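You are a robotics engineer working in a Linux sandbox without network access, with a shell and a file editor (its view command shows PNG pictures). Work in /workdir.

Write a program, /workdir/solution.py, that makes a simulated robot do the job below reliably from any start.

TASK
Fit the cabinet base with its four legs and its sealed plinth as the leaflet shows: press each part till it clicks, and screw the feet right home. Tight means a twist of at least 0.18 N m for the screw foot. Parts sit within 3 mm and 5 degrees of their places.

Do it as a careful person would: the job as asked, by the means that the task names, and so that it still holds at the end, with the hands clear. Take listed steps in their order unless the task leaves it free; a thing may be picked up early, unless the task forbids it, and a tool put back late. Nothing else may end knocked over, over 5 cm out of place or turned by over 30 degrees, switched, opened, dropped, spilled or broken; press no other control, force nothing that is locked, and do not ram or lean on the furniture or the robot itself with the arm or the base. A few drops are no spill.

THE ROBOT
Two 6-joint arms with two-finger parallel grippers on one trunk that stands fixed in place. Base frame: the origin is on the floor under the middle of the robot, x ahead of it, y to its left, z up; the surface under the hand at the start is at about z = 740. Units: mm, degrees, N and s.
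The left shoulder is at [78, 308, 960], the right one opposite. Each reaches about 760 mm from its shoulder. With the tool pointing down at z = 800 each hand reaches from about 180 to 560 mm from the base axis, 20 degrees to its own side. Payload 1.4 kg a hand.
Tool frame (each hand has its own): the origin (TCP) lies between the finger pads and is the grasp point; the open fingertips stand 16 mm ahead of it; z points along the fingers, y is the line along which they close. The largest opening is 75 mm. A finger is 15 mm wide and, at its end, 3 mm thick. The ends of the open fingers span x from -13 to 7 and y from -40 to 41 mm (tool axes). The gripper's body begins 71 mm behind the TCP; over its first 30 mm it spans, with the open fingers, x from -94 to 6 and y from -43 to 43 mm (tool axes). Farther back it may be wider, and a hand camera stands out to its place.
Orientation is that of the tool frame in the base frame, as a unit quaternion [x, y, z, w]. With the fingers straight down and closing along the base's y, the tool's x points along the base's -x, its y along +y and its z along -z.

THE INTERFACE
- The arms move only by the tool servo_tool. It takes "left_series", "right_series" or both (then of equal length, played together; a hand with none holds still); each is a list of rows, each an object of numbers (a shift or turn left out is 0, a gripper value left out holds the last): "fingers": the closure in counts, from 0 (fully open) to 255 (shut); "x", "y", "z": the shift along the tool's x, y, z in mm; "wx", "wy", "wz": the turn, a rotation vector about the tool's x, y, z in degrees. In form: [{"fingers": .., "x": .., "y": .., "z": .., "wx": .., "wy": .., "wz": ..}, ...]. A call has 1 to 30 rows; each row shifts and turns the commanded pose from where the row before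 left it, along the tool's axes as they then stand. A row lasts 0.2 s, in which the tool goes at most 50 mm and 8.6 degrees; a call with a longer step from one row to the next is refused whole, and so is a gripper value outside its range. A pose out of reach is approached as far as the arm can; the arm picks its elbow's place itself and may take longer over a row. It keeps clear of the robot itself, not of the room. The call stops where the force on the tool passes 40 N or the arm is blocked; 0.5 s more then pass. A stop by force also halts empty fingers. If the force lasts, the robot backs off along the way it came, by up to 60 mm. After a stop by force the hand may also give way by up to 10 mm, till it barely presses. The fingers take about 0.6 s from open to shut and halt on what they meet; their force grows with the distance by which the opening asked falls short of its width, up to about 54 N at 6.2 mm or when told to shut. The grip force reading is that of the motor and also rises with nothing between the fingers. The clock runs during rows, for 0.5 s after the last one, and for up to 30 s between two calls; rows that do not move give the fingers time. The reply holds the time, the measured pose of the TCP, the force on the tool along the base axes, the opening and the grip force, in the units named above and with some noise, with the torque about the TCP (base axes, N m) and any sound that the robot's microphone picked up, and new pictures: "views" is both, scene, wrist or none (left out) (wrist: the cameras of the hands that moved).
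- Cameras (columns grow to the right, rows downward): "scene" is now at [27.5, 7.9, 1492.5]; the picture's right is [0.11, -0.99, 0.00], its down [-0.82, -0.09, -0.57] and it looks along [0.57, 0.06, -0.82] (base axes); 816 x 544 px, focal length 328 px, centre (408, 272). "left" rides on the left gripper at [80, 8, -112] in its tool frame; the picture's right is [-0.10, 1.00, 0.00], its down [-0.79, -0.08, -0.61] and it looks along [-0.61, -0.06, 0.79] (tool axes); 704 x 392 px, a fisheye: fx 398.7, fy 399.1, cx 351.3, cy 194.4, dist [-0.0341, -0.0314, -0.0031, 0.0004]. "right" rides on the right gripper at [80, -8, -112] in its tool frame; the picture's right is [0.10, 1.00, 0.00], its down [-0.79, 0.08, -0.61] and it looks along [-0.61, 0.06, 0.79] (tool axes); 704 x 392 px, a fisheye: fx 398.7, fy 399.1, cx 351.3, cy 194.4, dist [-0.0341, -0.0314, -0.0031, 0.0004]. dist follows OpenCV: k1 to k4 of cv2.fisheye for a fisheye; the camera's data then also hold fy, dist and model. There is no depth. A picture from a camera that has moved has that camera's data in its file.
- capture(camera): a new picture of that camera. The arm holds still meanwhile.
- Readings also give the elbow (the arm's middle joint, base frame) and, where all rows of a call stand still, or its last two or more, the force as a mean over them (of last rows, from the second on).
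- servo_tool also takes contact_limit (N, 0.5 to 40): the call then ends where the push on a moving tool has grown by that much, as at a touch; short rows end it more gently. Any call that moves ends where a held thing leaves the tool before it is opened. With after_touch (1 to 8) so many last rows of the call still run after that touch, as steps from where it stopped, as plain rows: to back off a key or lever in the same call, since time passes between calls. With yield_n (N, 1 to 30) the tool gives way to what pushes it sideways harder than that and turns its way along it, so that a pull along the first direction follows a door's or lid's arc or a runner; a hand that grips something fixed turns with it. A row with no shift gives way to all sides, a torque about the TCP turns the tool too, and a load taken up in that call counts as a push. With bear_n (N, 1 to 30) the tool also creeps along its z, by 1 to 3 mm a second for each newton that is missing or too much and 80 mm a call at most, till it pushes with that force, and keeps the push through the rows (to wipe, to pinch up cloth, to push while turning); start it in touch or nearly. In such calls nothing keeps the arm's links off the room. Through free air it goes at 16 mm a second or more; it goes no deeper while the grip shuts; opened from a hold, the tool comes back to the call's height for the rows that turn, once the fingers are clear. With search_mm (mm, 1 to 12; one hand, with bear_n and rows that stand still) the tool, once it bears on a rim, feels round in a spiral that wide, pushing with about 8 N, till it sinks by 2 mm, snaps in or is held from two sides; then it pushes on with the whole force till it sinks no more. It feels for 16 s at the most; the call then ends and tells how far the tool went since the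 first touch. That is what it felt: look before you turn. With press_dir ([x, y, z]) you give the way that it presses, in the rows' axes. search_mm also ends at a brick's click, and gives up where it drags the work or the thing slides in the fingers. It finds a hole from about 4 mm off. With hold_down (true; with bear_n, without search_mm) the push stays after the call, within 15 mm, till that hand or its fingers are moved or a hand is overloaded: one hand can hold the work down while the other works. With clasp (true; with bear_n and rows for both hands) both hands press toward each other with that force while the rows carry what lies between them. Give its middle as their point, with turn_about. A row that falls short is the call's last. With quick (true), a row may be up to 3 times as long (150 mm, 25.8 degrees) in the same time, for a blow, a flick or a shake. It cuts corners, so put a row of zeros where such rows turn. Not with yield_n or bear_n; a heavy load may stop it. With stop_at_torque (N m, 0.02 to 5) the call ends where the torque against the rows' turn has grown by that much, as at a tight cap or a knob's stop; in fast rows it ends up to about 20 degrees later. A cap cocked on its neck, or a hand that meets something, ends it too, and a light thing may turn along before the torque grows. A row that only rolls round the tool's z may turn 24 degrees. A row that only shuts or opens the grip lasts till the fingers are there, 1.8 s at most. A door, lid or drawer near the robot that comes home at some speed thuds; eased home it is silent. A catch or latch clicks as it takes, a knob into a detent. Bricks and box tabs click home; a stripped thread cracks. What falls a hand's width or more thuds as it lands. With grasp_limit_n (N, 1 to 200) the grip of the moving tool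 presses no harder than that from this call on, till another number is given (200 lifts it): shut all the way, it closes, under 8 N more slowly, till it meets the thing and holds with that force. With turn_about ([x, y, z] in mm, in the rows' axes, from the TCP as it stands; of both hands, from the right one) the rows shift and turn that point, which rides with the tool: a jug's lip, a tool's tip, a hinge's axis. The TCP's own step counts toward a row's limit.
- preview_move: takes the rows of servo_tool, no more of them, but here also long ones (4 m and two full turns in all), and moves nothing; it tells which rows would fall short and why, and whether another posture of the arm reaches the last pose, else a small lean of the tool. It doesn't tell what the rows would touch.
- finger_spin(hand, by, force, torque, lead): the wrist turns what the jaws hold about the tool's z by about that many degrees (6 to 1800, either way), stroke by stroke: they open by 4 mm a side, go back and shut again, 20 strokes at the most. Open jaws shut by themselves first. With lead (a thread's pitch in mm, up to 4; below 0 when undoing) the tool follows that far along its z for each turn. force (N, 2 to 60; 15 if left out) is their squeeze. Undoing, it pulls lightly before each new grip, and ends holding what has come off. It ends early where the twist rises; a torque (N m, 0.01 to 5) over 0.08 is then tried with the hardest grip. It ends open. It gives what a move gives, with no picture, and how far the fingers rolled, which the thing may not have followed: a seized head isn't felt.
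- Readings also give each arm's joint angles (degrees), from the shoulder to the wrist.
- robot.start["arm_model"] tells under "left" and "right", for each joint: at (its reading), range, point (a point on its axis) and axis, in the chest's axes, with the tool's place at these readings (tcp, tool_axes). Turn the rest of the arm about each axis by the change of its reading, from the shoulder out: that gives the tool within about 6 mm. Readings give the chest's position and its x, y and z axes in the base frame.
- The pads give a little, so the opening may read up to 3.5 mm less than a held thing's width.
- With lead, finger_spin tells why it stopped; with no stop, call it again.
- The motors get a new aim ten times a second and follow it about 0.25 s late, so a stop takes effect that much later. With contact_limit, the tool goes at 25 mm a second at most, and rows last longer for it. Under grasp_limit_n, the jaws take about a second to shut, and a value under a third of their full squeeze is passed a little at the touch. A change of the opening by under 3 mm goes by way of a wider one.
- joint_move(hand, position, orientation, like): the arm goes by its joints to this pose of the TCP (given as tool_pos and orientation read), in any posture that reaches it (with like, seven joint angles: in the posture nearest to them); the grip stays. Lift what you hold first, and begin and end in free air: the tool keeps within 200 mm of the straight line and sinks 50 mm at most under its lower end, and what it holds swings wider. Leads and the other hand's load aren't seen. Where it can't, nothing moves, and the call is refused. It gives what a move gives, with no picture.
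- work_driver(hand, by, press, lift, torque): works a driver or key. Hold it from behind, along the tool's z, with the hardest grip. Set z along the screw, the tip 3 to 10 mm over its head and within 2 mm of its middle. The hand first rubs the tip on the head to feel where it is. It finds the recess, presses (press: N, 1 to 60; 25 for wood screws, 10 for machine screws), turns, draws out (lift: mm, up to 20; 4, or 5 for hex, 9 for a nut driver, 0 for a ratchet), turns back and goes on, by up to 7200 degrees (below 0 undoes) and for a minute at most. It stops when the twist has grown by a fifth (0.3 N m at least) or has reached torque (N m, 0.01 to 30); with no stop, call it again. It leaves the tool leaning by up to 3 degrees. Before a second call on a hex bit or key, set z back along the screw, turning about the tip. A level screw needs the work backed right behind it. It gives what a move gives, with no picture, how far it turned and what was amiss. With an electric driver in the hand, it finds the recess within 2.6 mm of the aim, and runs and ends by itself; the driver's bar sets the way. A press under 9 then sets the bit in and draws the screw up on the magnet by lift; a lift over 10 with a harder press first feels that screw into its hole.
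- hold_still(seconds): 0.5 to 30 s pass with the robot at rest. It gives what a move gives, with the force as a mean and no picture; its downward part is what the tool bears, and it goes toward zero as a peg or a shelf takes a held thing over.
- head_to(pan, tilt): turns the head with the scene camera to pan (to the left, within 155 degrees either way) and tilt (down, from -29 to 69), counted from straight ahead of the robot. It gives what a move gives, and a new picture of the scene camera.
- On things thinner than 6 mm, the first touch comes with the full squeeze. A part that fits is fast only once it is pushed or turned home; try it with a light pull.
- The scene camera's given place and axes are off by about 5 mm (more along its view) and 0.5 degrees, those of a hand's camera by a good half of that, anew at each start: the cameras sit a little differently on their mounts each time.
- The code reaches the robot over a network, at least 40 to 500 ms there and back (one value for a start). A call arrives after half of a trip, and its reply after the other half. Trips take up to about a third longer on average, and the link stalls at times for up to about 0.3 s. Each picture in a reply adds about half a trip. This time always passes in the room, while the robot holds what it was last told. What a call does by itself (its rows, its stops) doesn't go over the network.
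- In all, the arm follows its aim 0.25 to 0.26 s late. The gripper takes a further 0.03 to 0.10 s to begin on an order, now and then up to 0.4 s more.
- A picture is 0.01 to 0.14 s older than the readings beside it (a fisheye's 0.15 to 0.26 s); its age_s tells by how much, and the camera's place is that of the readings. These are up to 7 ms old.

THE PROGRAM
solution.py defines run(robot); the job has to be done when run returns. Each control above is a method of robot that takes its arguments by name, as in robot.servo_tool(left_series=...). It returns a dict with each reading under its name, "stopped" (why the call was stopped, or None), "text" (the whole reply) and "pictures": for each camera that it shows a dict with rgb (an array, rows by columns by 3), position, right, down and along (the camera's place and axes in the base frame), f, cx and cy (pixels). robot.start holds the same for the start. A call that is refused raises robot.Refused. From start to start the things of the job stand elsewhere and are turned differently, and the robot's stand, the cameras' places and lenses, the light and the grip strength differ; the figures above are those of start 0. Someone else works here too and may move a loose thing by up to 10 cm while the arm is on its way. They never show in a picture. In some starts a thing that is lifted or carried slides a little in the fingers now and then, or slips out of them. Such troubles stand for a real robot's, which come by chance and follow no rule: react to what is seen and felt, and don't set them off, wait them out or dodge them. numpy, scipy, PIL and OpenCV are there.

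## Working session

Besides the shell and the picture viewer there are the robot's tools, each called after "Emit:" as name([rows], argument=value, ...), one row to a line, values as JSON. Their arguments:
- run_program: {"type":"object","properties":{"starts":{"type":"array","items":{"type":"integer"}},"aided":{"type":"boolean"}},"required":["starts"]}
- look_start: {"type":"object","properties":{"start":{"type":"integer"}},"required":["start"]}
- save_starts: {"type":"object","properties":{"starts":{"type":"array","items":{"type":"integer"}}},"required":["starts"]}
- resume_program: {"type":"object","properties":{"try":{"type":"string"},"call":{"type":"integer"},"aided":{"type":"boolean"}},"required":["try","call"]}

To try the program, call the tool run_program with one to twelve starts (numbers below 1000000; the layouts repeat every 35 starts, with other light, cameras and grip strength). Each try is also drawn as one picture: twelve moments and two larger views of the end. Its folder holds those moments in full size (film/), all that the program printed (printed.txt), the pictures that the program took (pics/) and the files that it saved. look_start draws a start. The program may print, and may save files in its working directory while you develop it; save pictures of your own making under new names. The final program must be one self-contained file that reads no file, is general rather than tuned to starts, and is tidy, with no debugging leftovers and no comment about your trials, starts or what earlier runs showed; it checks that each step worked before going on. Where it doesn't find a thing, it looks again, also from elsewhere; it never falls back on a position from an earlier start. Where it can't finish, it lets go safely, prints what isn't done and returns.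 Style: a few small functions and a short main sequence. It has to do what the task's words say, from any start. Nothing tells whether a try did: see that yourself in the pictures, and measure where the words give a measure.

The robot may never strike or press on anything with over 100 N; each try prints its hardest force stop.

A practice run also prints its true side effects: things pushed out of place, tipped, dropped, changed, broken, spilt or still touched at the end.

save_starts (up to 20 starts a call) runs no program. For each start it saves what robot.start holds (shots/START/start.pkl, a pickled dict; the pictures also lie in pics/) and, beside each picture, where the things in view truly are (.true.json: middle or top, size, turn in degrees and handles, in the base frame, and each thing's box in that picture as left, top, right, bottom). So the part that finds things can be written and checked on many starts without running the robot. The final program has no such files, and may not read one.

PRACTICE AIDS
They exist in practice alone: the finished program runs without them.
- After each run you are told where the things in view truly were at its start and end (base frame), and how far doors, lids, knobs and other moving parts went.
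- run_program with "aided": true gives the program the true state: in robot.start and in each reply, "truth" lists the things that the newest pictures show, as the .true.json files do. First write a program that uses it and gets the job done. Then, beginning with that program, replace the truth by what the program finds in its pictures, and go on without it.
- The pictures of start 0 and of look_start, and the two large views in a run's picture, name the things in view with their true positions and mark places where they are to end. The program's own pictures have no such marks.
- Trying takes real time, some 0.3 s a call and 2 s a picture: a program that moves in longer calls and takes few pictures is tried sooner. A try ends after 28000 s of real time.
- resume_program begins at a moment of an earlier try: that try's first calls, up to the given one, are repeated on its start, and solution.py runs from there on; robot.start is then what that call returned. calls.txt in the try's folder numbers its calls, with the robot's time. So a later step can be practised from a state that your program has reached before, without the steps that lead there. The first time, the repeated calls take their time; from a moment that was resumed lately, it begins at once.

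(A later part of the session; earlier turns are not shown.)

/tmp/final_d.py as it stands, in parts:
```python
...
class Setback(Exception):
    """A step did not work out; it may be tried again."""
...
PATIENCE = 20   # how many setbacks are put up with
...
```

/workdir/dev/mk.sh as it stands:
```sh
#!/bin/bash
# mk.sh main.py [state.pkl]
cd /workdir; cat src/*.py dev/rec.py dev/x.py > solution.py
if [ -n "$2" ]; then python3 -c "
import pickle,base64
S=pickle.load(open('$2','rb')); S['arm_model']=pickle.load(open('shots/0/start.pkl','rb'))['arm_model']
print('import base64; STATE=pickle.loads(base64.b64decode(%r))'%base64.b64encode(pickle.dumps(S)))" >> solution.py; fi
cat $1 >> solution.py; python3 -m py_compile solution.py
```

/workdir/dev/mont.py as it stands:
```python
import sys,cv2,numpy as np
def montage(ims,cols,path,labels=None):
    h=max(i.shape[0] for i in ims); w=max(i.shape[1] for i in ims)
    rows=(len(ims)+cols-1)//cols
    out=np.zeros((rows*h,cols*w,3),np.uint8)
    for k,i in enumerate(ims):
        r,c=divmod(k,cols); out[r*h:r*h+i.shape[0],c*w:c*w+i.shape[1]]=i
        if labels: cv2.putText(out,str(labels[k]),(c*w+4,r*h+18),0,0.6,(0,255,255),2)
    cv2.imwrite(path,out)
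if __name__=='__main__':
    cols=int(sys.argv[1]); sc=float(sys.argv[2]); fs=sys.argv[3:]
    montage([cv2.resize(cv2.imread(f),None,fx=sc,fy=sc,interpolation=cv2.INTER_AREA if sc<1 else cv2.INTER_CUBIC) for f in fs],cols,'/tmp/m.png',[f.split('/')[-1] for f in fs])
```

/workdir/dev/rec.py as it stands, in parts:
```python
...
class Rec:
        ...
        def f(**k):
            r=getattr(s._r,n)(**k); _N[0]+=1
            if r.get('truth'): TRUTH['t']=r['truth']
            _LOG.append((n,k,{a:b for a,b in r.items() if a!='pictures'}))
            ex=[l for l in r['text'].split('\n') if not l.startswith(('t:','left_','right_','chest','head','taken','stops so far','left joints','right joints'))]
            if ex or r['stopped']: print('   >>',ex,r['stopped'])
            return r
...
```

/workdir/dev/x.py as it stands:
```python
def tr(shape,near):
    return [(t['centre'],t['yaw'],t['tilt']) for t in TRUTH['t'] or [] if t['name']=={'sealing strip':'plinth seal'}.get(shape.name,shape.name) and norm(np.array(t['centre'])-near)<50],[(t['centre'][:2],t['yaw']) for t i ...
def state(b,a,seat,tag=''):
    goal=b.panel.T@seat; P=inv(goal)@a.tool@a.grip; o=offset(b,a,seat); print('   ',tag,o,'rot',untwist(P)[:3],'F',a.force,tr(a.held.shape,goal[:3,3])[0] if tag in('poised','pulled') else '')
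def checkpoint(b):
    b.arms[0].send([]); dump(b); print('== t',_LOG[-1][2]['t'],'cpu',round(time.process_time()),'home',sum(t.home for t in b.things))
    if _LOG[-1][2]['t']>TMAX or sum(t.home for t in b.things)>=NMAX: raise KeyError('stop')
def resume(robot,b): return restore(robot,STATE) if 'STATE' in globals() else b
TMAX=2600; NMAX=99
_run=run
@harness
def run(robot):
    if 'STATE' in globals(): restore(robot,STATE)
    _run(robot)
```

Emit:
run_program(starts=[139,140,141,142,143,144,145,146,147,159,169,204])

```text
start 139: the program ran to its end; ended at 583 s after 253 calls; force stops 0; side effects: pl socket2 is still touched; picture: runs/038_start139/film.png
truly, at the start (base frame, mm): cabinet base panel middle [385.0, -101.0, 749.0], turned -91.0 degrees; plinth clip middle [440.0, 139.0, 773.0], turned 81.0 degrees; plinth clip middle [454.0, -336.0, 773.0], turned -103.0 degrees; plinth board middle [364.0, -552.0, 792.0], turned 178.0 degrees; leg socket middle [299.0, 343.0, 768.0], turned 73.0 degrees; leg tube middle [253.0, 130.0, 786.0], turned -89.0 degrees; screw foot middle [411.0, 219.0, 762.0], turned -89.0 degrees; leg socket middle [231.0, -269.0, 768.0], turned 138.0 degrees; leg tube middle [598.0, -144.0, 779.0], turned 34.0 degrees; screw foot middle [410.0, -416.0, 762.0], turned -91.0 degrees; leg socket middle [445.0, 395.0, 758.0], turned -135.0 degrees; leg tube middle [600.0, 178.0, 758.0], turned 118.0 degrees; screw foot middle [635.0, 127.0, 759.0], turned -171.0 degrees; leg socket middle [330.0, -415.0, 771.0], turned -91.0 degrees; leg tube middle [331.0, -330.0, 786.0], turned -91.0 degrees; screw foot middle [581.0, -386.0, 759.0], turned 86.0 degrees
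truly, at the end (base frame, mm): cabinet base panel middle [385.0, -101.0, 749.0], turned -91.0 degrees; plinth clip middle [440.0, 139.0, 773.0], turned 81.0 degrees; plinth clip middle [454.0, -336.0, 773.0], turned -103.0 degrees; plinth board middle [364.0, -552.0, 792.0], turned 178.0 degrees; leg socket middle [299.0, 342.0, 768.0], turned 73.0 degrees; leg tube middle [253.0, 130.0, 786.0], turned -89.0 degrees; screw foot middle [411.0, 219.0, 762.0], turned -89.0 degrees; leg socket middle [230.0, -268.0, 768.0], turned 138.0 degrees; leg tube middle [598.0, -144.0, 779.0], turned 34.0 degrees; screw foot middle [410.0, -416.0, 762.0], turned -91.0 degrees; leg socket middle [419.0, -1.0, 776.0], turned 162.0 degrees; leg tube middle [600.0, 178.0, 758.0], turned 118.0 degrees; screw foot middle [635.0, 127.0, 759.0], turned -171.0 degrees; leg socket middle [330.0, -415.0, 771.0], turned -91.0 degrees; leg tube middle [331.0, -330.0, 786.0], turned -91.0 degrees; screw foot middle [581.0, -386.0, 759.0], turned 86.0 degrees
Setback: the leg socket does not go in
Setback: the right arm was kept short of its aim
Setback: the right arm was kept short of its aim
Setback: the right arm was kept short of its aim
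Setback: the right arm was kept short of its aim
Setback: the right arm was kept short of its aim
Setback: the right arm was kept short of its aim
Setback: the right arm was kept short of its aim
Setback: the right arm was kept short of its aim
Setback: the right arm was kept short of its aim
Setback: the right arm was kept short of its aim
Setback: the right arm was kept short of its aim
Setback: the right arm was kept short of its aim
Setback: the right arm was kept short of its aim
Setback: the right arm was kept short of its aim
Setback: the right arm was kept short of its aim
Setback: the right arm was kept short of its aim
Setback: the right arm was kept short of its aim
Setback: the right arm was kept short of its aim
Setback: the right arm was kept short of its aim
Not done: leg socket, leg tube, plinth clip, screw foot, plinth board, sealing strip

start 140: the program ran to its end; ended at 2149 s after 1042 calls; force stops 0; side effects: none; picture: runs/038_start140/film.png
truly, at the start (base frame, mm): cabinet base panel middle [502.0, -48.0, 749.0], turned 11.0 degrees; plinth clip middle [562.0, 184.0, 773.0], turned 80.0 degrees; plinth clip middle [558.0, -295.0, 773.0], turned -105.0 degrees; plinth board middle [524.0, -476.0, 792.0], turned 179.0 degrees; leg socket middle [534.0, 442.0, 757.0], turned -15.0 degrees; leg tube middle [375.0, 180.0, 786.0], turned -90.0 degrees; screw foot middle [615.0, 263.0, 762.0], turned 89.0 degrees; leg socket middle [502.0, -561.0, 757.0], turned -85.0 degrees; leg tube middle [355.0, -281.0, 786.0], turned -93.0 degrees; screw foot middle [511.0, -373.0, 762.0], turned -93.0 degrees; leg socket middle [380.0, 410.0, 757.0], turned -25.0 degrees; leg tube middle [455.0, 180.0, 786.0], turned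 -90.0 degrees; screw foot middle [716.0, 210.0, 759.0], turned 154.0 degrees; leg socket middle [660.0, -224.0, 757.0], turned -136.0 degrees; leg tube middle [435.0, -285.0, 786.0], turned -93.0 degrees; screw foot middle [680.0, -346.0, 759.0], turned 89.0 degrees
truly, at the end (base frame, mm): cabinet base panel middle [423.0, -45.0, 749.0], turned 10.0 degrees; plinth clip middle [527.0, 28.0, 794.0], turned 10.0 degrees; plinth clip middle [300.0, -12.0, 794.0], turned 10.0 degrees; plinth board middle [408.0, 43.0, 804.0], turned 10.0 degrees; leg socket middle [528.0, 20.0, 765.0], turned -79.0 degrees; leg tube middle [302.0, -21.0, 803.0], turned -124.0 degrees; screw foot middle [528.0, 20.0, 840.0], turned 126.0 degrees; leg socket middle [554.0, -123.0, 765.0], turned -44.0 degrees; leg tube middle [327.0, -164.0, 803.0], turned -68.0 degrees; screw foot middle [327.0, -164.0, 840.0], turned -38.0 degrees; leg socket middle [302.0, -21.0, 765.0], turned -136.0 degrees; leg tube middle [528.0, 20.0, 803.0], turned -110.0 degrees; screw foot middle [302.0, -21.0, 840.0], turned 112.0 degrees; leg socket middle [327.0, -164.0, 765.0], turned -80.0 degrees; leg tube middle [554.0, -123.0, 803.0], turned -81.0 degrees; screw foot middle [554.0, -123.0, 840.0], turned 142.0 degrees
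Setback: a plinth clip is not quite home
Setback: a plinth clip is not quite home
Setback: the plinth clip is not where it was
Setback: a plinth clip is not quite home
Setback: the sealing strip is not where it was
The legs and the plinth are fitted.

start 141: the program ran to its end; ended at 1967 s after 924 calls; force stops 0; side effects: none; picture: runs/038_start141/film.png
truly, at the start (base frame, mm): cabinet base panel middle [328.0, -54.0, 749.0], turned -90.0 degrees; plinth clip middle [501.0, 219.0, 773.0], turned 78.0 degrees; plinth clip middle [372.0, -359.0, 773.0], turned -56.0 degrees; plinth board middle [363.0, -456.0, 792.0], turned -178.0 degrees; leg socket middle [373.0, 367.0, 765.0], turned -156.0 degrees; leg tube middle [314.0, 221.0, 786.0], turned -92.0 degrees; screw foot middle [477.0, 301.0, 762.0], turned -92.0 degrees; leg socket middle [197.0, -369.0, 771.0], turned -90.0 degrees; leg tube middle [197.0, -284.0, 786.0], turned -90.0 degrees; screw foot middle [388.0, -581.0, 759.0], turned 68.0 degrees; leg socket middle [505.0, 429.0, 757.0], turned 140.0 degrees; leg tube middle [394.0, 218.0, 786.0], turned -92.0 degrees; screw foot middle [609.0, 302.0, 760.0], turned 2.0 degrees; leg socket middle [413.0, -239.0, 770.0], turned 171.0 degrees; leg tube middle [574.0, -230.0, 779.0], turned 49.0 degrees; screw foot middle [626.0, -347.0, 759.0], turned -168.0 degrees
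truly, at the end (base frame, mm): cabinet base panel middle [329.0, -53.0, 749.0], turned -90.0 degrees; plinth clip middle [383.0, 61.0, 794.0], turned -91.0 degrees; plinth clip middle [381.0, -169.0, 794.0], turned -91.0 degrees; plinth board middle [417.0, -55.0, 804.0], turned -91.0 degrees; leg socket middle [375.0, 61.0, 765.0], turned 145.0 degrees; leg tube middle [375.0, 61.0, 803.0], turned -121.0 degrees; screw foot middle [230.0, 62.0, 840.0], turned -120.0 degrees; leg socket middle [228.0, -168.0, 765.0], turned -46.0 degrees; leg tube middle [228.0, -168.0, 803.0], turned -149.0 degrees; screw foot middle [375.0, 61.0, 840.0], turned 176.0 degrees; leg socket middle [230.0, 62.0, 765.0], turned 169.0 degrees; leg tube middle [230.0, 62.0, 803.0], turned -136.0 degrees; screw foot middle [373.0, -169.0, 840.0], turned 5.0 degrees; leg socket middle [373.0, -169.0, 765.0], turned -174.0 degrees; leg tube middle [373.0, -169.0, 803.0], turned 79.0 degrees; screw foot middle [228.0, -168.0, 840.0], turned -72.0 degrees
Setback: the screw foot is not where it was
The legs and the plinth are fitted.

start 142: the program ran to its end; ended at 1701 s after 824 calls; force stops 0; side effects: none; picture: runs/038_start142/film.png
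truly, at the start (base frame, mm): cabinet base panel middle [377.0, -26.0, 749.0], turned -85.0 degrees; plinth clip middle [403.0, 235.0, 773.0], turned 79.0 degrees; plinth clip middle [431.0, -253.0, 773.0], turned -102.0 degrees; plinth board middle [335.0, -416.0, 792.0], turned -178.0 degrees; leg socket middle [297.0, 493.0, 757.0], turned -142.0 degrees; leg tube middle [216.0, 233.0, 786.0], turned -91.0 degrees; screw foot middle [377.0, 316.0, 762.0], turned -91.0 degrees; leg socket middle [228.0, -334.0, 771.0], turned -90.0 degrees; leg tube middle [227.0, -249.0, 786.0], turned -90.0 degrees; screw foot middle [256.0, -500.0, 759.0], turned -31.0 degrees; leg socket middle [551.0, 302.0, 757.0], turned -81.0 degrees; leg tube middle [296.0, 232.0, 786.0], turned -91.0 degrees; screw foot middle [547.0, 194.0, 759.0], turned 163.0 degrees; leg socket middle [541.0, -210.0, 757.0], turned 80.0 degrees; leg tube middle [307.0, -249.0, 786.0], turned -90.0 degrees; screw foot middle [468.0, -333.0, 762.0], turned -90.0 degrees
truly, at the end (base frame, mm): cabinet base panel middle [378.0, -25.0, 749.0], turned -86.0 degrees; plinth clip middle [422.0, 94.0, 794.0], turned -86.0 degrees; plinth clip middle [440.0, -136.0, 794.0], turned -86.0 degrees; plinth board middle [466.0, -19.0, 804.0], turned -86.0 degrees; leg socket middle [269.0, 82.0, 765.0], turned 102.0 degrees; leg tube middle [269.0, 82.0, 803.0], turned -12.0 degrees; screw foot middle [269.0, 82.0, 840.0], turned -127.0 degrees; leg socket middle [287.0, -148.0, 765.0], turned -55.0 degrees; leg tube middle [287.0, -148.0, 803.0], turned -71.0 degrees; screw foot middle [287.0, -148.0, 840.0], turned 38.0 degrees; leg socket middle [414.0, 93.0, 765.0], turned -104.0 degrees; leg tube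 middle [414.0, 93.0, 803.0], turned -101.0 degrees; screw foot middle [414.0, 93.0, 840.0], turned 158.0 degrees; leg socket middle [432.0, -136.0, 765.0], turned -21.0 degrees; leg tube middle [432.0, -136.0, 803.0], turned -85.0 degrees; screw foot middle [432.0, -136.0, 840.0], turned -94.0 degrees
The legs and the plinth are fitted.

start 143: the program ran to its end; ended at 3278 s after 1427 calls; force stops 0; side effects: none; picture: runs/038_start143/film.png
truly, at the start (base frame, mm): cabinet base panel middle [329.0, -52.0, 749.0], turned -88.0 degrees; plinth clip middle [455.0, 171.0, 773.0], turned 33.0 degrees; plinth clip middle [412.0, -284.0, 773.0], turned -100.0 degrees; plinth board middle [392.0, -455.0, 792.0], turned -178.0 degrees; leg socket middle [267.0, 418.0, 757.0], turned -122.0 degrees; leg tube middle [214.0, 176.0, 786.0], turned -92.0 degrees; screw foot middle [377.0, 257.0, 762.0], turned -92.0 degrees; leg socket middle [291.0, -235.0, 769.0], turned -175.0 degrees; leg tube middle [225.0, -567.0, 779.0], turned -123.0 degrees; screw foot middle [372.0, -366.0, 762.0], turned -88.0 degrees; leg socket middle [353.0, 318.0, 764.0], turned -63.0 degrees; leg tube middle [294.0, 174.0, 786.0], turned -92.0 degrees; screw foot middle [648.0, 257.0, 759.0], turned -2.0 degrees; leg socket middle [508.0, -271.0, 760.0], turned -55.0 degrees; leg tube middle [534.0, -157.0, 779.0], turned 121.0 degrees; screw foot middle [388.0, -562.0, 759.0], turned -69.0 degrees
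truly, at the end (base frame, mm): cabinet base panel middle [329.0, -53.0, 749.0], turned -88.0 degrees; plinth clip middle [378.0, 64.0, 794.0], turned -88.0 degrees; plinth clip middle [387.0, -165.0, 794.0], turned -87.0 degrees; plinth board middle [392.0, -455.0, 792.0], turned -178.0 degrees; leg socket middle [224.0, 58.0, 765.0], turned -179.0 degrees; leg tube middle [224.0, 58.0, 803.0], turned -105.0 degrees; screw foot middle [369.0, 64.0, 840.0], turned -106.0 degrees; leg socket middle [379.0, -166.0, 765.0], turned -166.0 degrees; leg tube middle [234.0, -172.0, 803.0], turned -1.0 degrees; screw foot middle [224.0, 58.0, 840.0], turned -46.0 degrees; leg socket middle [234.0, -172.0, 765.0], turned -12.0 degrees; leg tube middle [369.0, 64.0, 803.0], turned -105.0 degrees; screw foot middle [379.0, -166.0, 840.0], turned -32.0 degrees; leg socket middle [369.0, 64.0, 765.0], turned -4.0 degrees; leg tube middle [379.0, -166.0, 803.0], turned 138.0 degrees; screw foot middle [234.0, -172.0, 840.0], turned 14.0 degrees
Setback: no plinth board is to be seen
Setback: no plinth board is to be seen
Setback: no plinth board is to be seen
Setback: no plinth board is to be seen
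Setback: no plinth board is to be seen
Setback: no plinth board is to be seen
Setback: no plinth board is to be seen
Setback: no plinth board is to be seen
Setback: no plinth board is to be seen
Setback: no plinth board is to be seen
Setback: no plinth board is to be seen
Setback: no plinth board is to be seen
Setback: no plinth board is to be seen
Setback: no plinth board is to be seen
Setback: no plinth board is to be seen
Setback: no plinth board is to be seen
Setback: no plinth board is to be seen
Setback: no plinth board is to be seen
Setback: no plinth board is to be seen
Setback: no plinth board is to be seen
Not done: plinth board, sealing strip

start 144: the program ran to its end; ended at 2198 s after 1029 calls; force stops 0; side effects: none; picture: runs/038_start144/film.png
truly, at the start (base frame, mm): cabinet base panel middle [461.0, -108.0, 749.0], turned -95.0 degrees; plinth clip middle [482.0, 126.0, 773.0], turned -163.0 degrees; plinth clip middle [478.0, -335.0, 773.0], turned -102.0 degrees; plinth board middle [414.0, -647.0, 786.0], turned 11.0 degrees; leg socket middle [491.0, 275.0, 758.0], turned 154.0 degrees; leg tube middle [373.0, 376.0, 779.0], turned -70.0 degrees; screw foot middle [406.0, 207.0, 762.0], turned -92.0 degrees; leg socket middle [275.0, -415.0, 771.0], turned -90.0 degrees; leg tube middle [275.0, -330.0, 786.0], turned -90.0 degrees; screw foot middle [529.0, -480.0, 758.0], turned 160.0 degrees; leg socket middle [258.0, 339.0, 757.0], turned 133.0 degrees; leg tube middle [323.0, 125.0, 786.0], turned -92.0 degrees; screw foot middle [641.0, 194.0, 759.0], turned 128.0 degrees; leg socket middle [289.0, -201.0, 758.0], turned 54.0 degrees; leg tube middle [355.0, -330.0, 786.0], turned -90.0 degrees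; screw foot middle [601.0, -369.0, 759.0], turned -88.0 degrees
truly, at the end (base frame, mm): cabinet base panel middle [450.0, -106.0, 749.0], turned -97.0 degrees; plinth clip middle [516.0, 2.0, 794.0], turned -97.0 degrees; plinth clip middle [490.0, -227.0, 794.0], turned -97.0 degrees; plinth board middle [536.0, -116.0, 804.0], turned -97.0 degrees; leg socket middle [508.0, 3.0, 765.0], turned -173.0 degrees; leg tube middle [364.0, 20.0, 803.0], turned -137.0 degrees; screw foot middle [364.0, 20.0, 840.0], turned -116.0 degrees; leg socket middle [481.0, -226.0, 765.0], turned -52.0 degrees; leg tube middle [481.0, -226.0, 803.0], turned -81.0 degrees; screw foot middle [481.0, -226.0, 840.0], turned -101.0 degrees; leg socket middle [364.0, 20.0, 765.0], turned 6.0 degrees; leg tube middle [508.0, 3.0, 803.0], turned -114.0 degrees; screw foot middle [508.0, 3.0, 840.0], turned 147.0 degrees; leg socket middle [337.0, -209.0, 765.0], turned 0.0 degrees; leg tube middle [337.0, -209.0, 803.0], turned -67.0 degrees; screw foot middle [337.0, -209.0, 840.0], turned -41.0 degrees
Setback: the sealing strip is not where it was
The legs and the plinth are fitted.

start 145: the program ran to its end; ended at 1812 s after 848 calls; force stops 0; side effects: none; picture: runs/038_start145/film.png
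truly, at the start (base frame, mm): cabinet base panel middle [426.0, 54.0, 749.0], turned -83.0 degrees; plinth clip middle [563.0, 277.0, 773.0], turned -111.0 degrees; plinth clip middle [518.0, -189.0, 773.0], turned 119.0 degrees; plinth board middle [445.0, -360.0, 792.0], turned 180.0 degrees; leg socket middle [325.0, 365.0, 771.0], turned -90.0 degrees; leg tube middle [325.0, 280.0, 786.0], turned -90.0 degrees; screw foot middle [485.0, 365.0, 762.0], turned -90.0 degrees; leg socket middle [302.0, -279.0, 771.0], turned -87.0 degrees; leg tube middle [298.0, -194.0, 786.0], turned -87.0 degrees; screw foot middle [462.0, -270.0, 762.0], turned -87.0 degrees; leg socket middle [339.0, 429.0, 758.0], turned 76.0 degrees; leg tube middle [405.0, 280.0, 786.0], turned -90.0 degrees; screw foot middle [388.0, 534.0, 759.0], turned -179.0 degrees; leg socket middle [382.0, -274.0, 771.0], turned -87.0 degrees; leg tube middle [643.0, 132.0, 779.0], turned -61.0 degrees; screw foot middle [509.0, -452.0, 759.0], turned -9.0 degrees
truly, at the end (base frame, mm): cabinet base panel middle [425.0, 54.0, 749.0], turned -84.0 degrees; plinth clip middle [466.0, 174.0, 794.0], turned -84.0 degrees; plinth clip middle [491.0, -55.0, 794.0], turned -84.0 degrees; plinth board middle [513.0, 64.0, 804.0], turned -84.0 degrees; leg socket middle [458.0, 173.0, 765.0], turned -129.0 degrees; leg tube middle [458.0, 173.0, 803.0], turned -113.0 degrees; screw foot middle [313.0, 157.0, 840.0], turned -110.0 degrees; leg socket middle [339.0, -71.0, 765.0], turned -66.0 degrees; leg tube middle [339.0, -71.0, 803.0], turned -81.0 degrees; screw foot middle [339.0, -71.0, 840.0], turned -27.0 degrees; leg socket middle [313.0, 157.0, 765.0], turned -26.0 degrees; leg tube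 middle [313.0, 157.0, 803.0], turned -129.0 degrees; screw foot middle [458.0, 173.0, 840.0], turned 137.0 degrees; leg socket middle [483.0, -56.0, 765.0], turned -66.0 degrees; leg tube middle [483.0, -56.0, 803.0], turned -114.0 degrees; screw foot middle [483.0, -56.0, 840.0], turned 63.0 degrees
Setback: a plinth clip is not quite home
The legs and the plinth are fitted.

start 146: the program ran to its end; ended at 1760 s after 918 calls; force stops 0; side effects: none; picture: runs/038_start146/film.png
truly, at the start (base frame, mm): cabinet base panel middle [477.0, 3.0, 749.0], turned -90.0 degrees; plinth clip middle [498.0, 234.0, 773.0], turned 156.0 degrees; plinth clip middle [438.0, -209.0, 773.0], turned 151.0 degrees; plinth board middle [490.0, -455.0, 792.0], turned -176.0 degrees; leg socket middle [543.0, 379.0, 757.0], turned 103.0 degrees; leg tube middle [297.0, 225.0, 786.0], turned -91.0 degrees; screw foot middle [458.0, 307.0, 762.0], turned -91.0 degrees; leg socket middle [289.0, -293.0, 771.0], turned -92.0 degrees; leg tube middle [292.0, -208.0, 786.0], turned -92.0 degrees; screw foot middle [449.0, -298.0, 762.0], turned -92.0 degrees; leg socket middle [613.0, 246.0, 757.0], turned 149.0 degrees; leg tube middle [377.0, 223.0, 786.0], turned -91.0 degrees; screw foot middle [359.0, 397.0, 759.0], turned -89.0 degrees; leg socket middle [369.0, -295.0, 771.0], turned -92.0 degrees; leg tube middle [372.0, -210.0, 786.0], turned -92.0 degrees; screw foot middle [657.0, -272.0, 759.0], turned -105.0 degrees
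truly, at the end (base frame, mm): cabinet base panel middle [437.0, 3.0, 749.0], turned -92.0 degrees; plinth clip middle [495.0, 117.0, 794.0], turned -91.0 degrees; plinth clip middle [486.0, -113.0, 794.0], turned -91.0 degrees; plinth board middle [524.0, 2.0, 804.0], turned -92.0 degrees; leg socket middle [341.0, 122.0, 765.0], turned 161.0 degrees; leg tube middle [341.0, 122.0, 803.0], turned -94.0 degrees; screw foot middle [341.0, 122.0, 840.0], turned -110.0 degrees; leg socket middle [332.0, -108.0, 765.0], turned -64.0 degrees; leg tube middle [332.0, -108.0, 803.0], turned -79.0 degrees; screw foot middle [332.0, -108.0, 840.0], turned -43.0 degrees; leg socket middle [486.0, 117.0, 765.0], turned 147.0 degrees; leg tube middle [486.0, 117.0, 803.0], turned -109.0 degrees; screw foot middle [486.0, 117.0, 840.0], turned -111.0 degrees; leg socket middle [477.0, -113.0, 765.0], turned -109.0 degrees; leg tube middle [477.0, -113.0, 803.0], turned -79.0 degrees; screw foot middle [477.0, -113.0, 840.0], turned -59.0 degrees
Setback: a plinth clip is not quite home
The legs and the plinth are fitted.

start 147: the program ran to its end; ended at 2280 s after 996 calls; force stops 0; side effects: none; picture: runs/038_start147/film.png
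truly, at the start (base frame, mm): cabinet base panel middle [426.0, -96.0, 749.0], turned -90.0 degrees; plinth clip middle [454.0, 154.0, 773.0], turned 63.0 degrees; plinth clip middle [470.0, -397.0, 773.0], turned -46.0 degrees; plinth board middle [436.0, -535.0, 792.0], turned -173.0 degrees; leg socket middle [583.0, 361.0, 757.0], turned -73.0 degrees; leg tube middle [306.0, 125.0, 786.0], turned -86.0 degrees; screw foot middle [671.0, 118.0, 759.0], turned 96.0 degrees; leg socket middle [310.0, -417.0, 771.0], turned -88.0 degrees; leg tube middle [307.0, -332.0, 786.0], turned -88.0 degrees; screw foot middle [637.0, -274.0, 759.0], turned -14.0 degrees; leg socket middle [488.0, 336.0, 757.0], turned -58.0 degrees; leg tube middle [386.0, 131.0, 786.0], turned -86.0 degrees; screw foot middle [716.0, 197.0, 759.0], turned 31.0 degrees; leg socket middle [390.0, -414.0, 771.0], turned -88.0 degrees; leg tube middle [386.0, -329.0, 786.0], turned -88.0 degrees; screw foot middle [613.0, -388.0, 760.0], turned 24.0 degrees
truly, at the end (base frame, mm): cabinet base panel middle [427.0, -97.0, 749.0], turned -90.0 degrees; plinth clip middle [480.0, 19.0, 794.0], turned -88.0 degrees; plinth clip middle [480.0, -211.0, 794.0], turned -89.0 degrees; plinth board middle [514.0, -95.0, 804.0], turned -90.0 degrees; leg socket middle [473.0, 18.0, 765.0], turned -103.0 degrees; leg tube middle [328.0, 19.0, 803.0], turned -87.0 degrees; screw foot middle [327.0, -211.0, 840.0], turned 63.0 degrees; leg socket middle [327.0, -211.0, 765.0], turned -42.0 degrees; leg tube middle [327.0, -211.0, 803.0], turned -57.0 degrees; screw foot middle [472.0, -212.0, 840.0], turned 41.0 degrees; leg socket middle [328.0, 19.0, 765.0], turned -44.0 degrees; leg tube middle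 [473.0, 18.0, 803.0], turned -86.0 degrees; screw foot middle [473.0, 18.0, 840.0], turned 19.0 degrees; leg socket middle [472.0, -212.0, 765.0], turned -58.0 degrees; leg tube middle [472.0, -212.0, 803.0], turned -60.0 degrees; screw foot middle [328.0, 19.0, 840.0], turned 108.0 degrees
Setback: a plinth clip is not quite home
Setback: the screw foot is not where it was
Setback: the screw foot is not where it was
Setback: the panel is not where it was
The legs and the plinth are fitted.

start 159: the program ran to its end; ended at 1924 s after 942 calls; force stops 0; side effects: none; picture: runs/038_start159/film.png
truly, at the start (base frame, mm): cabinet base panel middle [389.0, 13.0, 749.0], turned -93.0 degrees; plinth clip middle [415.0, 310.0, 773.0], turned 121.0 degrees; plinth clip middle [472.0, -232.0, 773.0], turned 28.0 degrees; plinth board middle [453.0, -456.0, 792.0], turned 160.0 degrees; leg socket middle [251.0, 435.0, 758.0], turned -93.0 degrees; leg tube middle [549.0, 491.0, 779.0], turned -114.0 degrees; screw foot middle [614.0, 330.0, 759.0], turned 129.0 degrees; leg socket middle [315.0, -212.0, 771.0], turned -111.0 degrees; leg tube middle [241.0, -221.0, 786.0], turned -89.0 degrees; screw foot middle [403.0, -303.0, 762.0], turned -89.0 degrees; leg socket middle [370.0, 488.0, 757.0], turned -43.0 degrees; leg tube middle [355.0, 230.0, 786.0], turned -90.0 degrees; screw foot middle [599.0, 235.0, 759.0], turned 63.0 degrees; leg socket middle [323.0, -304.0, 771.0], turned -89.0 degrees; leg tube middle [583.0, -211.0, 779.0], turned 170.0 degrees; screw foot middle [644.0, -287.0, 759.0], turned 29.0 degrees
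truly, at the end (base frame, mm): cabinet base panel middle [389.0, 15.0, 749.0], turned -93.0 degrees; plinth clip middle [448.0, 127.0, 794.0], turned -94.0 degrees; plinth clip middle [436.0, -103.0, 794.0], turned -94.0 degrees; plinth board middle [476.0, 10.0, 804.0], turned -93.0 degrees; leg socket middle [294.0, 134.0, 765.0], turned 159.0 degrees; leg tube middle [439.0, 127.0, 803.0], turned -149.0 degrees; screw foot middle [294.0, 134.0, 840.0], turned 143.0 degrees; leg socket middle [283.0, -95.0, 765.0], turned -84.0 degrees; leg tube middle [283.0, -95.0, 803.0], turned -92.0 degrees; screw foot middle [283.0, -95.0, 840.0], turned -29.0 degrees; leg socket middle [439.0, 127.0, 765.0], turned 11.0 degrees; leg tube middle [294.0, 134.0, 803.0], turned -108.0 degrees; screw foot middle [428.0, -102.0, 840.0], turned 107.0 degrees; leg socket middle [428.0, -102.0, 765.0], turned -62.0 degrees; leg tube middle [428.0, -102.0, 803.0], turned -178.0 degrees; screw foot middle [439.0, 127.0, 840.0], turned 59.0 degrees
Setback: a plinth clip is not quite home
Setback: a sealing strip is not quite home
The legs and the plinth are fitted.

start 169: the program ran to its end; ended at 2313 s after 917 calls; force stops 0; side effects: none; picture: runs/038_start169/film.png
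truly, at the start (base frame, mm): cabinet base panel middle [436.0, 5.0, 749.0], turned -93.0 degrees; plinth clip middle [512.0, 234.0, 773.0], turned 80.0 degrees; plinth clip middle [519.0, -239.0, 773.0], turned -66.0 degrees; plinth board middle [503.0, -519.0, 786.0], turned -13.0 degrees; leg socket middle [519.0, 386.0, 757.0], turned -24.0 degrees; leg tube middle [325.0, 230.0, 786.0], turned -90.0 degrees; screw foot middle [485.0, 315.0, 762.0], turned -90.0 degrees; leg socket middle [289.0, -313.0, 771.0], turned -89.0 degrees; leg tube middle [287.0, -228.0, 786.0], turned -89.0 degrees; screw foot middle [634.0, -128.0, 759.0], turned 160.0 degrees; leg socket middle [633.0, 209.0, 757.0], turned 13.0 degrees; leg tube middle [405.0, 230.0, 786.0], turned -90.0 degrees; screw foot middle [623.0, 307.0, 760.0], turned -154.0 degrees; leg socket middle [369.0, -311.0, 771.0], turned -89.0 degrees; leg tube middle [367.0, -226.0, 786.0], turned -89.0 degrees; screw foot middle [772.0, -226.0, 759.0], turned -69.0 degrees
truly, at the end (base frame, mm): cabinet base panel middle [436.0, 5.0, 749.0], turned -93.0 degrees; plinth clip middle [496.0, 117.0, 794.0], turned -93.0 degrees; plinth clip middle [482.0, -113.0, 794.0], turned -93.0 degrees; plinth board middle [523.0, 1.0, 804.0], turned -94.0 degrees; leg socket middle [343.0, 126.0, 765.0], turned -64.0 degrees; leg tube middle [343.0, 126.0, 803.0], turned -109.0 degrees; screw foot middle [488.0, 117.0, 840.0], turned -104.0 degrees; leg socket middle [329.0, -104.0, 765.0], turned -47.0 degrees; leg tube middle [329.0, -104.0, 803.0], turned -64.0 degrees; screw foot middle [474.0, -112.0, 840.0], turned -179.0 degrees; leg socket middle [488.0, 117.0, 765.0], turned -123.0 degrees; leg tube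 middle [488.0, 117.0, 803.0], turned -93.0 degrees; screw foot middle [329.0, -104.0, 840.0], turned -179.0 degrees; leg socket middle [474.0, -112.0, 765.0], turned -122.0 degrees; leg tube middle [474.0, -112.0, 803.0], turned -77.0 degrees; screw foot middle [343.0, 126.0, 840.0], turned 105.0 degrees
Setback: the right arm was stopped in row 21 (right hand): the held thing left the tool; the commanded pose is now the measured one
Setback: a plinth clip is not quite home
The legs and the plinth are fitted.

start 204: the program ran to its end; ended at 2030 s after 964 calls; force stops 0; side effects: none; picture: runs/038_start204/film.png
truly, at the start (base frame, mm): cabinet base panel middle [436.0, 5.0, 749.0], turned -93.0 degrees; plinth clip middle [512.0, 234.0, 773.0], turned 80.0 degrees; plinth clip middle [519.0, -239.0, 773.0], turned -66.0 degrees; plinth board middle [503.0, -519.0, 786.0], turned -13.0 degrees; leg socket middle [519.0, 386.0, 757.0], turned -24.0 degrees; leg tube middle [325.0, 230.0, 786.0], turned -90.0 degrees; screw foot middle [485.0, 315.0, 762.0], turned -90.0 degrees; leg socket middle [289.0, -313.0, 771.0], turned -89.0 degrees; leg tube middle [287.0, -228.0, 786.0], turned -89.0 degrees; screw foot middle [634.0, -128.0, 759.0], turned 160.0 degrees; leg socket middle [633.0, 209.0, 757.0], turned 13.0 degrees; leg tube middle [405.0, 230.0, 786.0], turned -90.0 degrees; screw foot middle [623.0, 307.0, 760.0], turned -154.0 degrees; leg socket middle [369.0, -311.0, 771.0], turned -89.0 degrees; leg tube middle [367.0, -226.0, 786.0], turned -89.0 degrees; screw foot middle [772.0, -226.0, 759.0], turned -69.0 degrees
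truly, at the end (base frame, mm): cabinet base panel middle [436.0, 2.0, 749.0], turned -93.0 degrees; plinth clip middle [496.0, 114.0, 794.0], turned -93.0 degrees; plinth clip middle [483.0, -115.0, 794.0], turned -93.0 degrees; plinth board middle [523.0, -2.0, 804.0], turned -93.0 degrees; leg socket middle [342.0, 122.0, 765.0], turned -131.0 degrees; leg tube middle [342.0, 122.0, 803.0], turned -108.0 degrees; screw foot middle [487.0, 115.0, 840.0], turned -119.0 degrees; leg socket middle [330.0, -107.0, 765.0], turned -47.0 degrees; leg tube middle [330.0, -107.0, 803.0], turned -62.0 degrees; screw foot middle [475.0, -115.0, 840.0], turned 166.0 degrees; leg socket middle [487.0, 115.0, 765.0], turned -124.0 degrees; leg tube middle [487.0, 115.0, 803.0], turned -93.0 degrees; screw foot middle [330.0, -107.0, 840.0], turned -179.0 degrees; leg socket middle [475.0, -115.0, 765.0], turned -122.0 degrees; leg tube middle [475.0, -115.0, 803.0], turned -78.0 degrees; screw foot middle [342.0, 122.0, 840.0], turned -31.0 degrees
Setback: the leg socket is not where it was
Setback: the screw foot is not where it was
The legs and the plinth are fitted.
```

View /workdir/runs/038_start139/film.png

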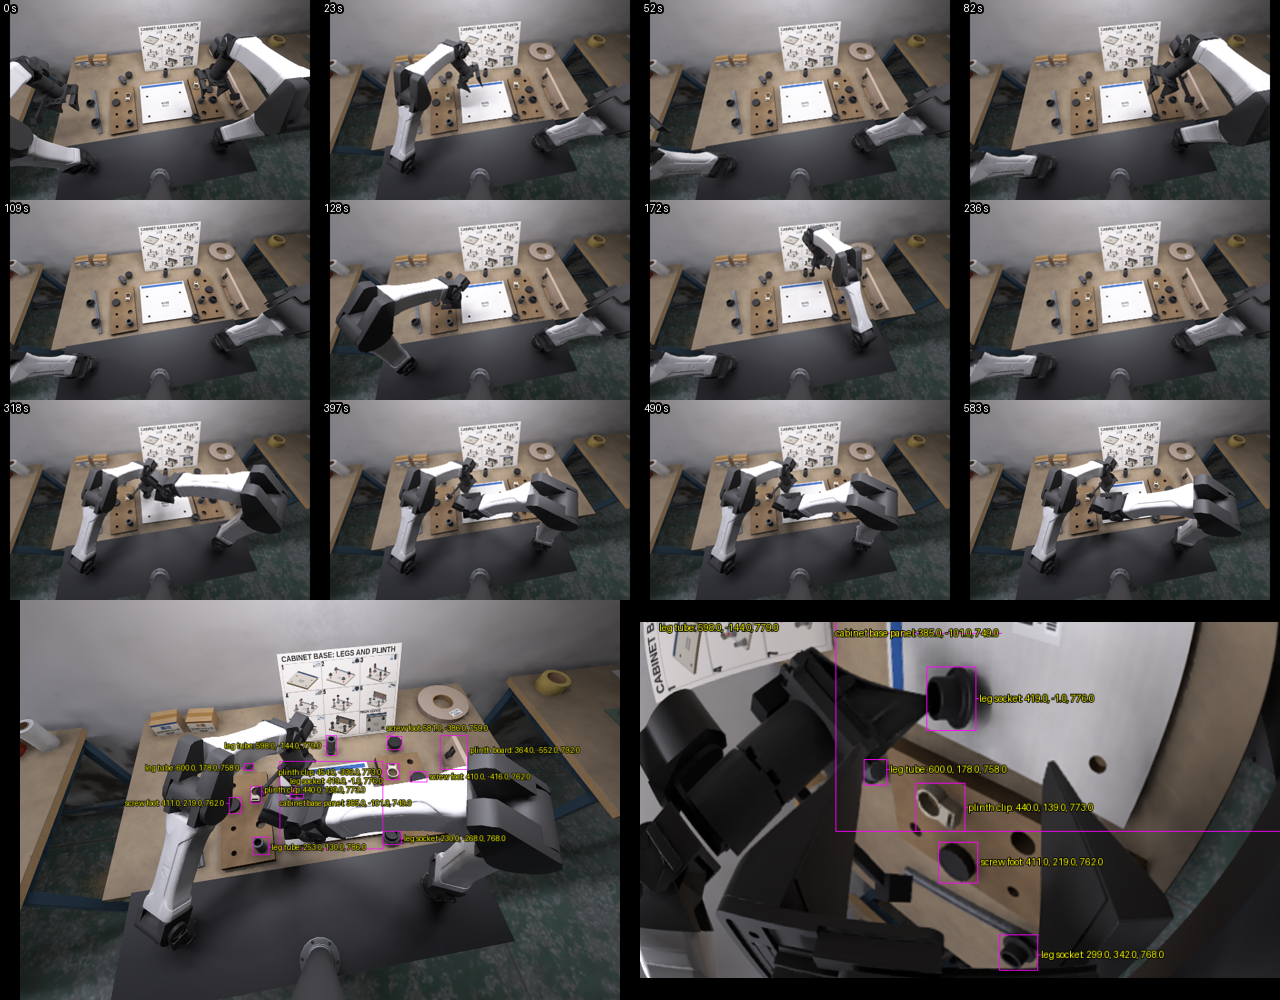

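```bash
cd /workdir; awk '$1>85{printf "%s:%d:%s ", $1,$2,substr($4,1,1)}' runs/038_start139/calls.txt; echo; ls runs/038_start139/pics/*.png | sed 's/.*\///; s/.png//' | sort -n | tr '\n' ' '; echo; sed -n '1,/^def resting(/p' src/g_survey.py | sed -n '/^def long_colour\|^def find_long\|^def ends_of\|^def refine_long/,/^$/p'; grep -n "^def " src/g_survey.py
```

```text
86:191:c 87:194:s 88:195:c 89:200:s 90:200:c 91:205:s 92:235:c 93:241:s 94:242:c 95:245:s 96:246:c 97:251:s 98:279:s 99:280:c 100:282:s 101:284:s 102:285:s 103:286:s 104:288:s 105:289:c 106:295:s 107:295:c 108:298:s 109:301:s 110:301:c 111:304:s 112:305:c 113:307:s 114:308:s 115:309:s 116:310:c 117:318:s 118:321:s 119:324:s 120:326:s 121:329:s 122:332:s 123:335:s 124:338:s 125:339:s 126:341:s 127:344:s 128:346:s 129:349:s 130:352:s 131:355:s 132:358:s 133:359:s 134:360:s 135:363:s 136:366:s 137:369:s 138:372:s 139:375:s 140:377:s 141:378:s 142:380:s 143:383:s 144:385:s 145:388:s 146:391:s 147:394:s 148:396:s 149:397:s 150:399:s 151:402:s 152:404:s 153:407:s 154:410:s 155:413:s 156:415:s 157:416:s 158:418:s 159:421:s 160:424:s 161:426:s 162:429:s 163:432:s 164:435:s 165:436:s 166:437:s 167:440:s 168:443:s 169:446:s 170:449:s 171:452:s 172:454:s 173:455:s 174:456:s 175:459:s 176:462:s 177:465:s 178:468:s 179:471:s 180:473:s 181:474:s 182:476:s 183:478:s 184:481:s 185:484:s 186:487:s 187:490:s 188:492:s 189:493:s 190:495:s 191:498:s 192:501:s 193:503:s 194:506:s 195:509:s 196:512:s 197:513:s 198:514:s 199:517:s 200:520:s 201:523:s 202:525:s 203:528:s 204:531:s 205:532:s 206:533:s 207:534:s 208:535:s 209:536:s 210:538:s 211:540:s 212:540:s 213:542:s 214:542:s 215:544:s 216:544:s 217:546:s 218:547:s 219:548:s 220:549:s 221:550:s 222:551:s 223:552:s 224:553:s 225:554:s 226:555:s 227:556:s 228:557:s 229:558:s 230:559:s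 231:560:s 232:561:s 233:562:s 234:563:s 235:564:s 236:565:s 237:566:s 238:567:s 239:568:s 240:569:s 241:570:s 242:571:s 243:572:s 244:573:s 245:574:s 246:575:s 247:576:s 248:577:s 249:578:s 250:579:s 251:580:s 252:581:s 253:583:s 
000_left 000_right 000_scene 004_scene 008_left 010_left 013_left 015_left 018_left 020_left 023_left 025_left 028_left 030_left 037_right 040_right 042_right 045_right 047_right 050_right 052_right 055_right 057_right 060_right 063_scene 066_scene 067_scene 068_left 071_left 073_left 076_left 078_left 080_left 083_left 085_left 088_right 090_right 093_right 095_right 098_right 100_right 103_right 105_right 108_right 110_right 112_right 115_left 118_left 120_left 125_left 131_left 134_left 137_left 139_left 143_right 
def find_long(bench, scene, shape):
    """Where the scene picture has the board, by its pale top edge, or the grey strip."""
    warmth, brightness = scene.tones(bench.bare)
    if shape is STRIP:
        feature, height, size = grey_map(bench, scene) * (brightness > 0.35), 8, (324, 20)
    else:
        feature, height, size = np.clip(brightness - 6 * warmth - 1, 0, 0.7) * (brightness > 1), 96, (320, 16)
    known = [thing for thing in bench.things if thing.home] + bench.all(LEAFLET) * (shape is STRIP)
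    feature = np.where(scene.free, feature * unexplained(scene, known), feature.max())
    T = best_boxes(plan_view(scene, feature, TABLE + height), TABLE + height, *size, 1)[0]
    return T @ shift(-46 * Z * (shape is BOARD))

def ends_of(thing):
    return [carry(thing.T, (x, 0, thing.shape.top + 22)) for x in (-150, 150)]

def refine_long(bench, scene, views, thing):
    """Fits the board or the strip to near views of its ends; forgets it where they do not show it."""
    bench.things.remove(thing)
    views = list({view: 0 for end in ends_of(thing) for view in views_of(views, end, bench.things, 2)})
    moves = [twist([0, 0, *move]) for move in product((-2, -1, 0, 1, 2), range(-44, 45, 4), range(-12, 13, 3), (0,))]
    moves = thing.T @ moves @ inv(thing.T)
    if len(views) < 2:
        return
    if thing.shape is STRIP:
        tint(bench, views, grey_map, bench.things)
        sight = scene.T[:3, 3] - thing.at
        on_tray = shift(25 * sight / sight[2]) @ thing.T
        poses = guesses(views, STRIP, [thing.T, on_tray], moves, bench.things, 5)
    else:
        poses = [[T for _, T in likeliest(views, BOARD, thing.T @ way, moves, 3, 3)] for way in SPINS[::12]]
        print('hooks', [round(hooks_shown([scene, *views], some[0], bench.things), 2) for some in poses])  #DBG
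        poses = max(poses, key=lambda some: hooks_shown([scene, *views], some[0], bench.things))
    support, found = borne_out(views, thing.shape, poses, bench.things)
    print('long', thing.shape.name, round(support, 2), found and untwist(found.T)); refine_long.views = views  #DBG
    if support > 0.3:
        bench.things.append(resting(bench, found))

3:def best_boxes(plan, height, length, width, count):
24:def opened(mask, size):
28:def grey_map(bench, view):
34:def overview(bench):
52:def find_furnishings(bench, scene):
67:def unexplained(view, things):
76:def find_long(bench, scene, shape):
98:def dark_map(bench, view):
102:def cream_map(bench, view):
114:def spots(bench, views, colour, least, unseen=0.3):
136:def look_over(bench, arm, points):
165:def views_of(views, point, screens, count):
174:def standing(shape, T, point):
179:def tint(bench, views, colour, screens):
186:def coverage(view, points, moves):
193:def guesses(views, shape, stances, moves, screens, count=1):
204:def agree(views, shape, T, screens):
216:def telling(view, shape, T):
221:def borne_out(views, shape, poses, screens):
236:def identify(bench, views, point, shapes, stances):
253:def ends_of(thing):
257:def hooks_shown(views, T, screens):
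269:def refine_long(bench, scene, views, thing):
292:def resting(bench, thing):
301:def lacking(bench, shape):
305:def name_parts(bench, scene, views, points, enough):
323:def suspects(bench, views, least, unseen):
328:def search(bench, scene, views, points, enough):
341:def survey(bench):
352:def missing(bench, scene):
362:def panel_moved(bench, scene):
371:def take_stock(bench, shape):
```

```bash
cd /workdir; cat > dev/m14.py <<'E'
TMAX=300; PATIENCE=3
_poise=poise; _C=[0]
def poise(*a):
    _C[0]+=1
    if _C[0]>2: raise Setback('enough')
    _poise(*a)
E
dev/mk.sh dev/m14.py; cd dev; python3 - <<'E'
import cv2,glob
from mont import montage
fs=sorted(glob.glob('/workdir/runs/038_start143/pics/*_scene.png'),key=lambda f:int(f.split('/')[-1].split('_')[0]))
montage([cv2.imread(f) for f in (fs[4],fs[-1])],2,'/tmp/m.png',[fs[4][-14:],fs[-1][-14:]])
E
```

```text
(no output)
```

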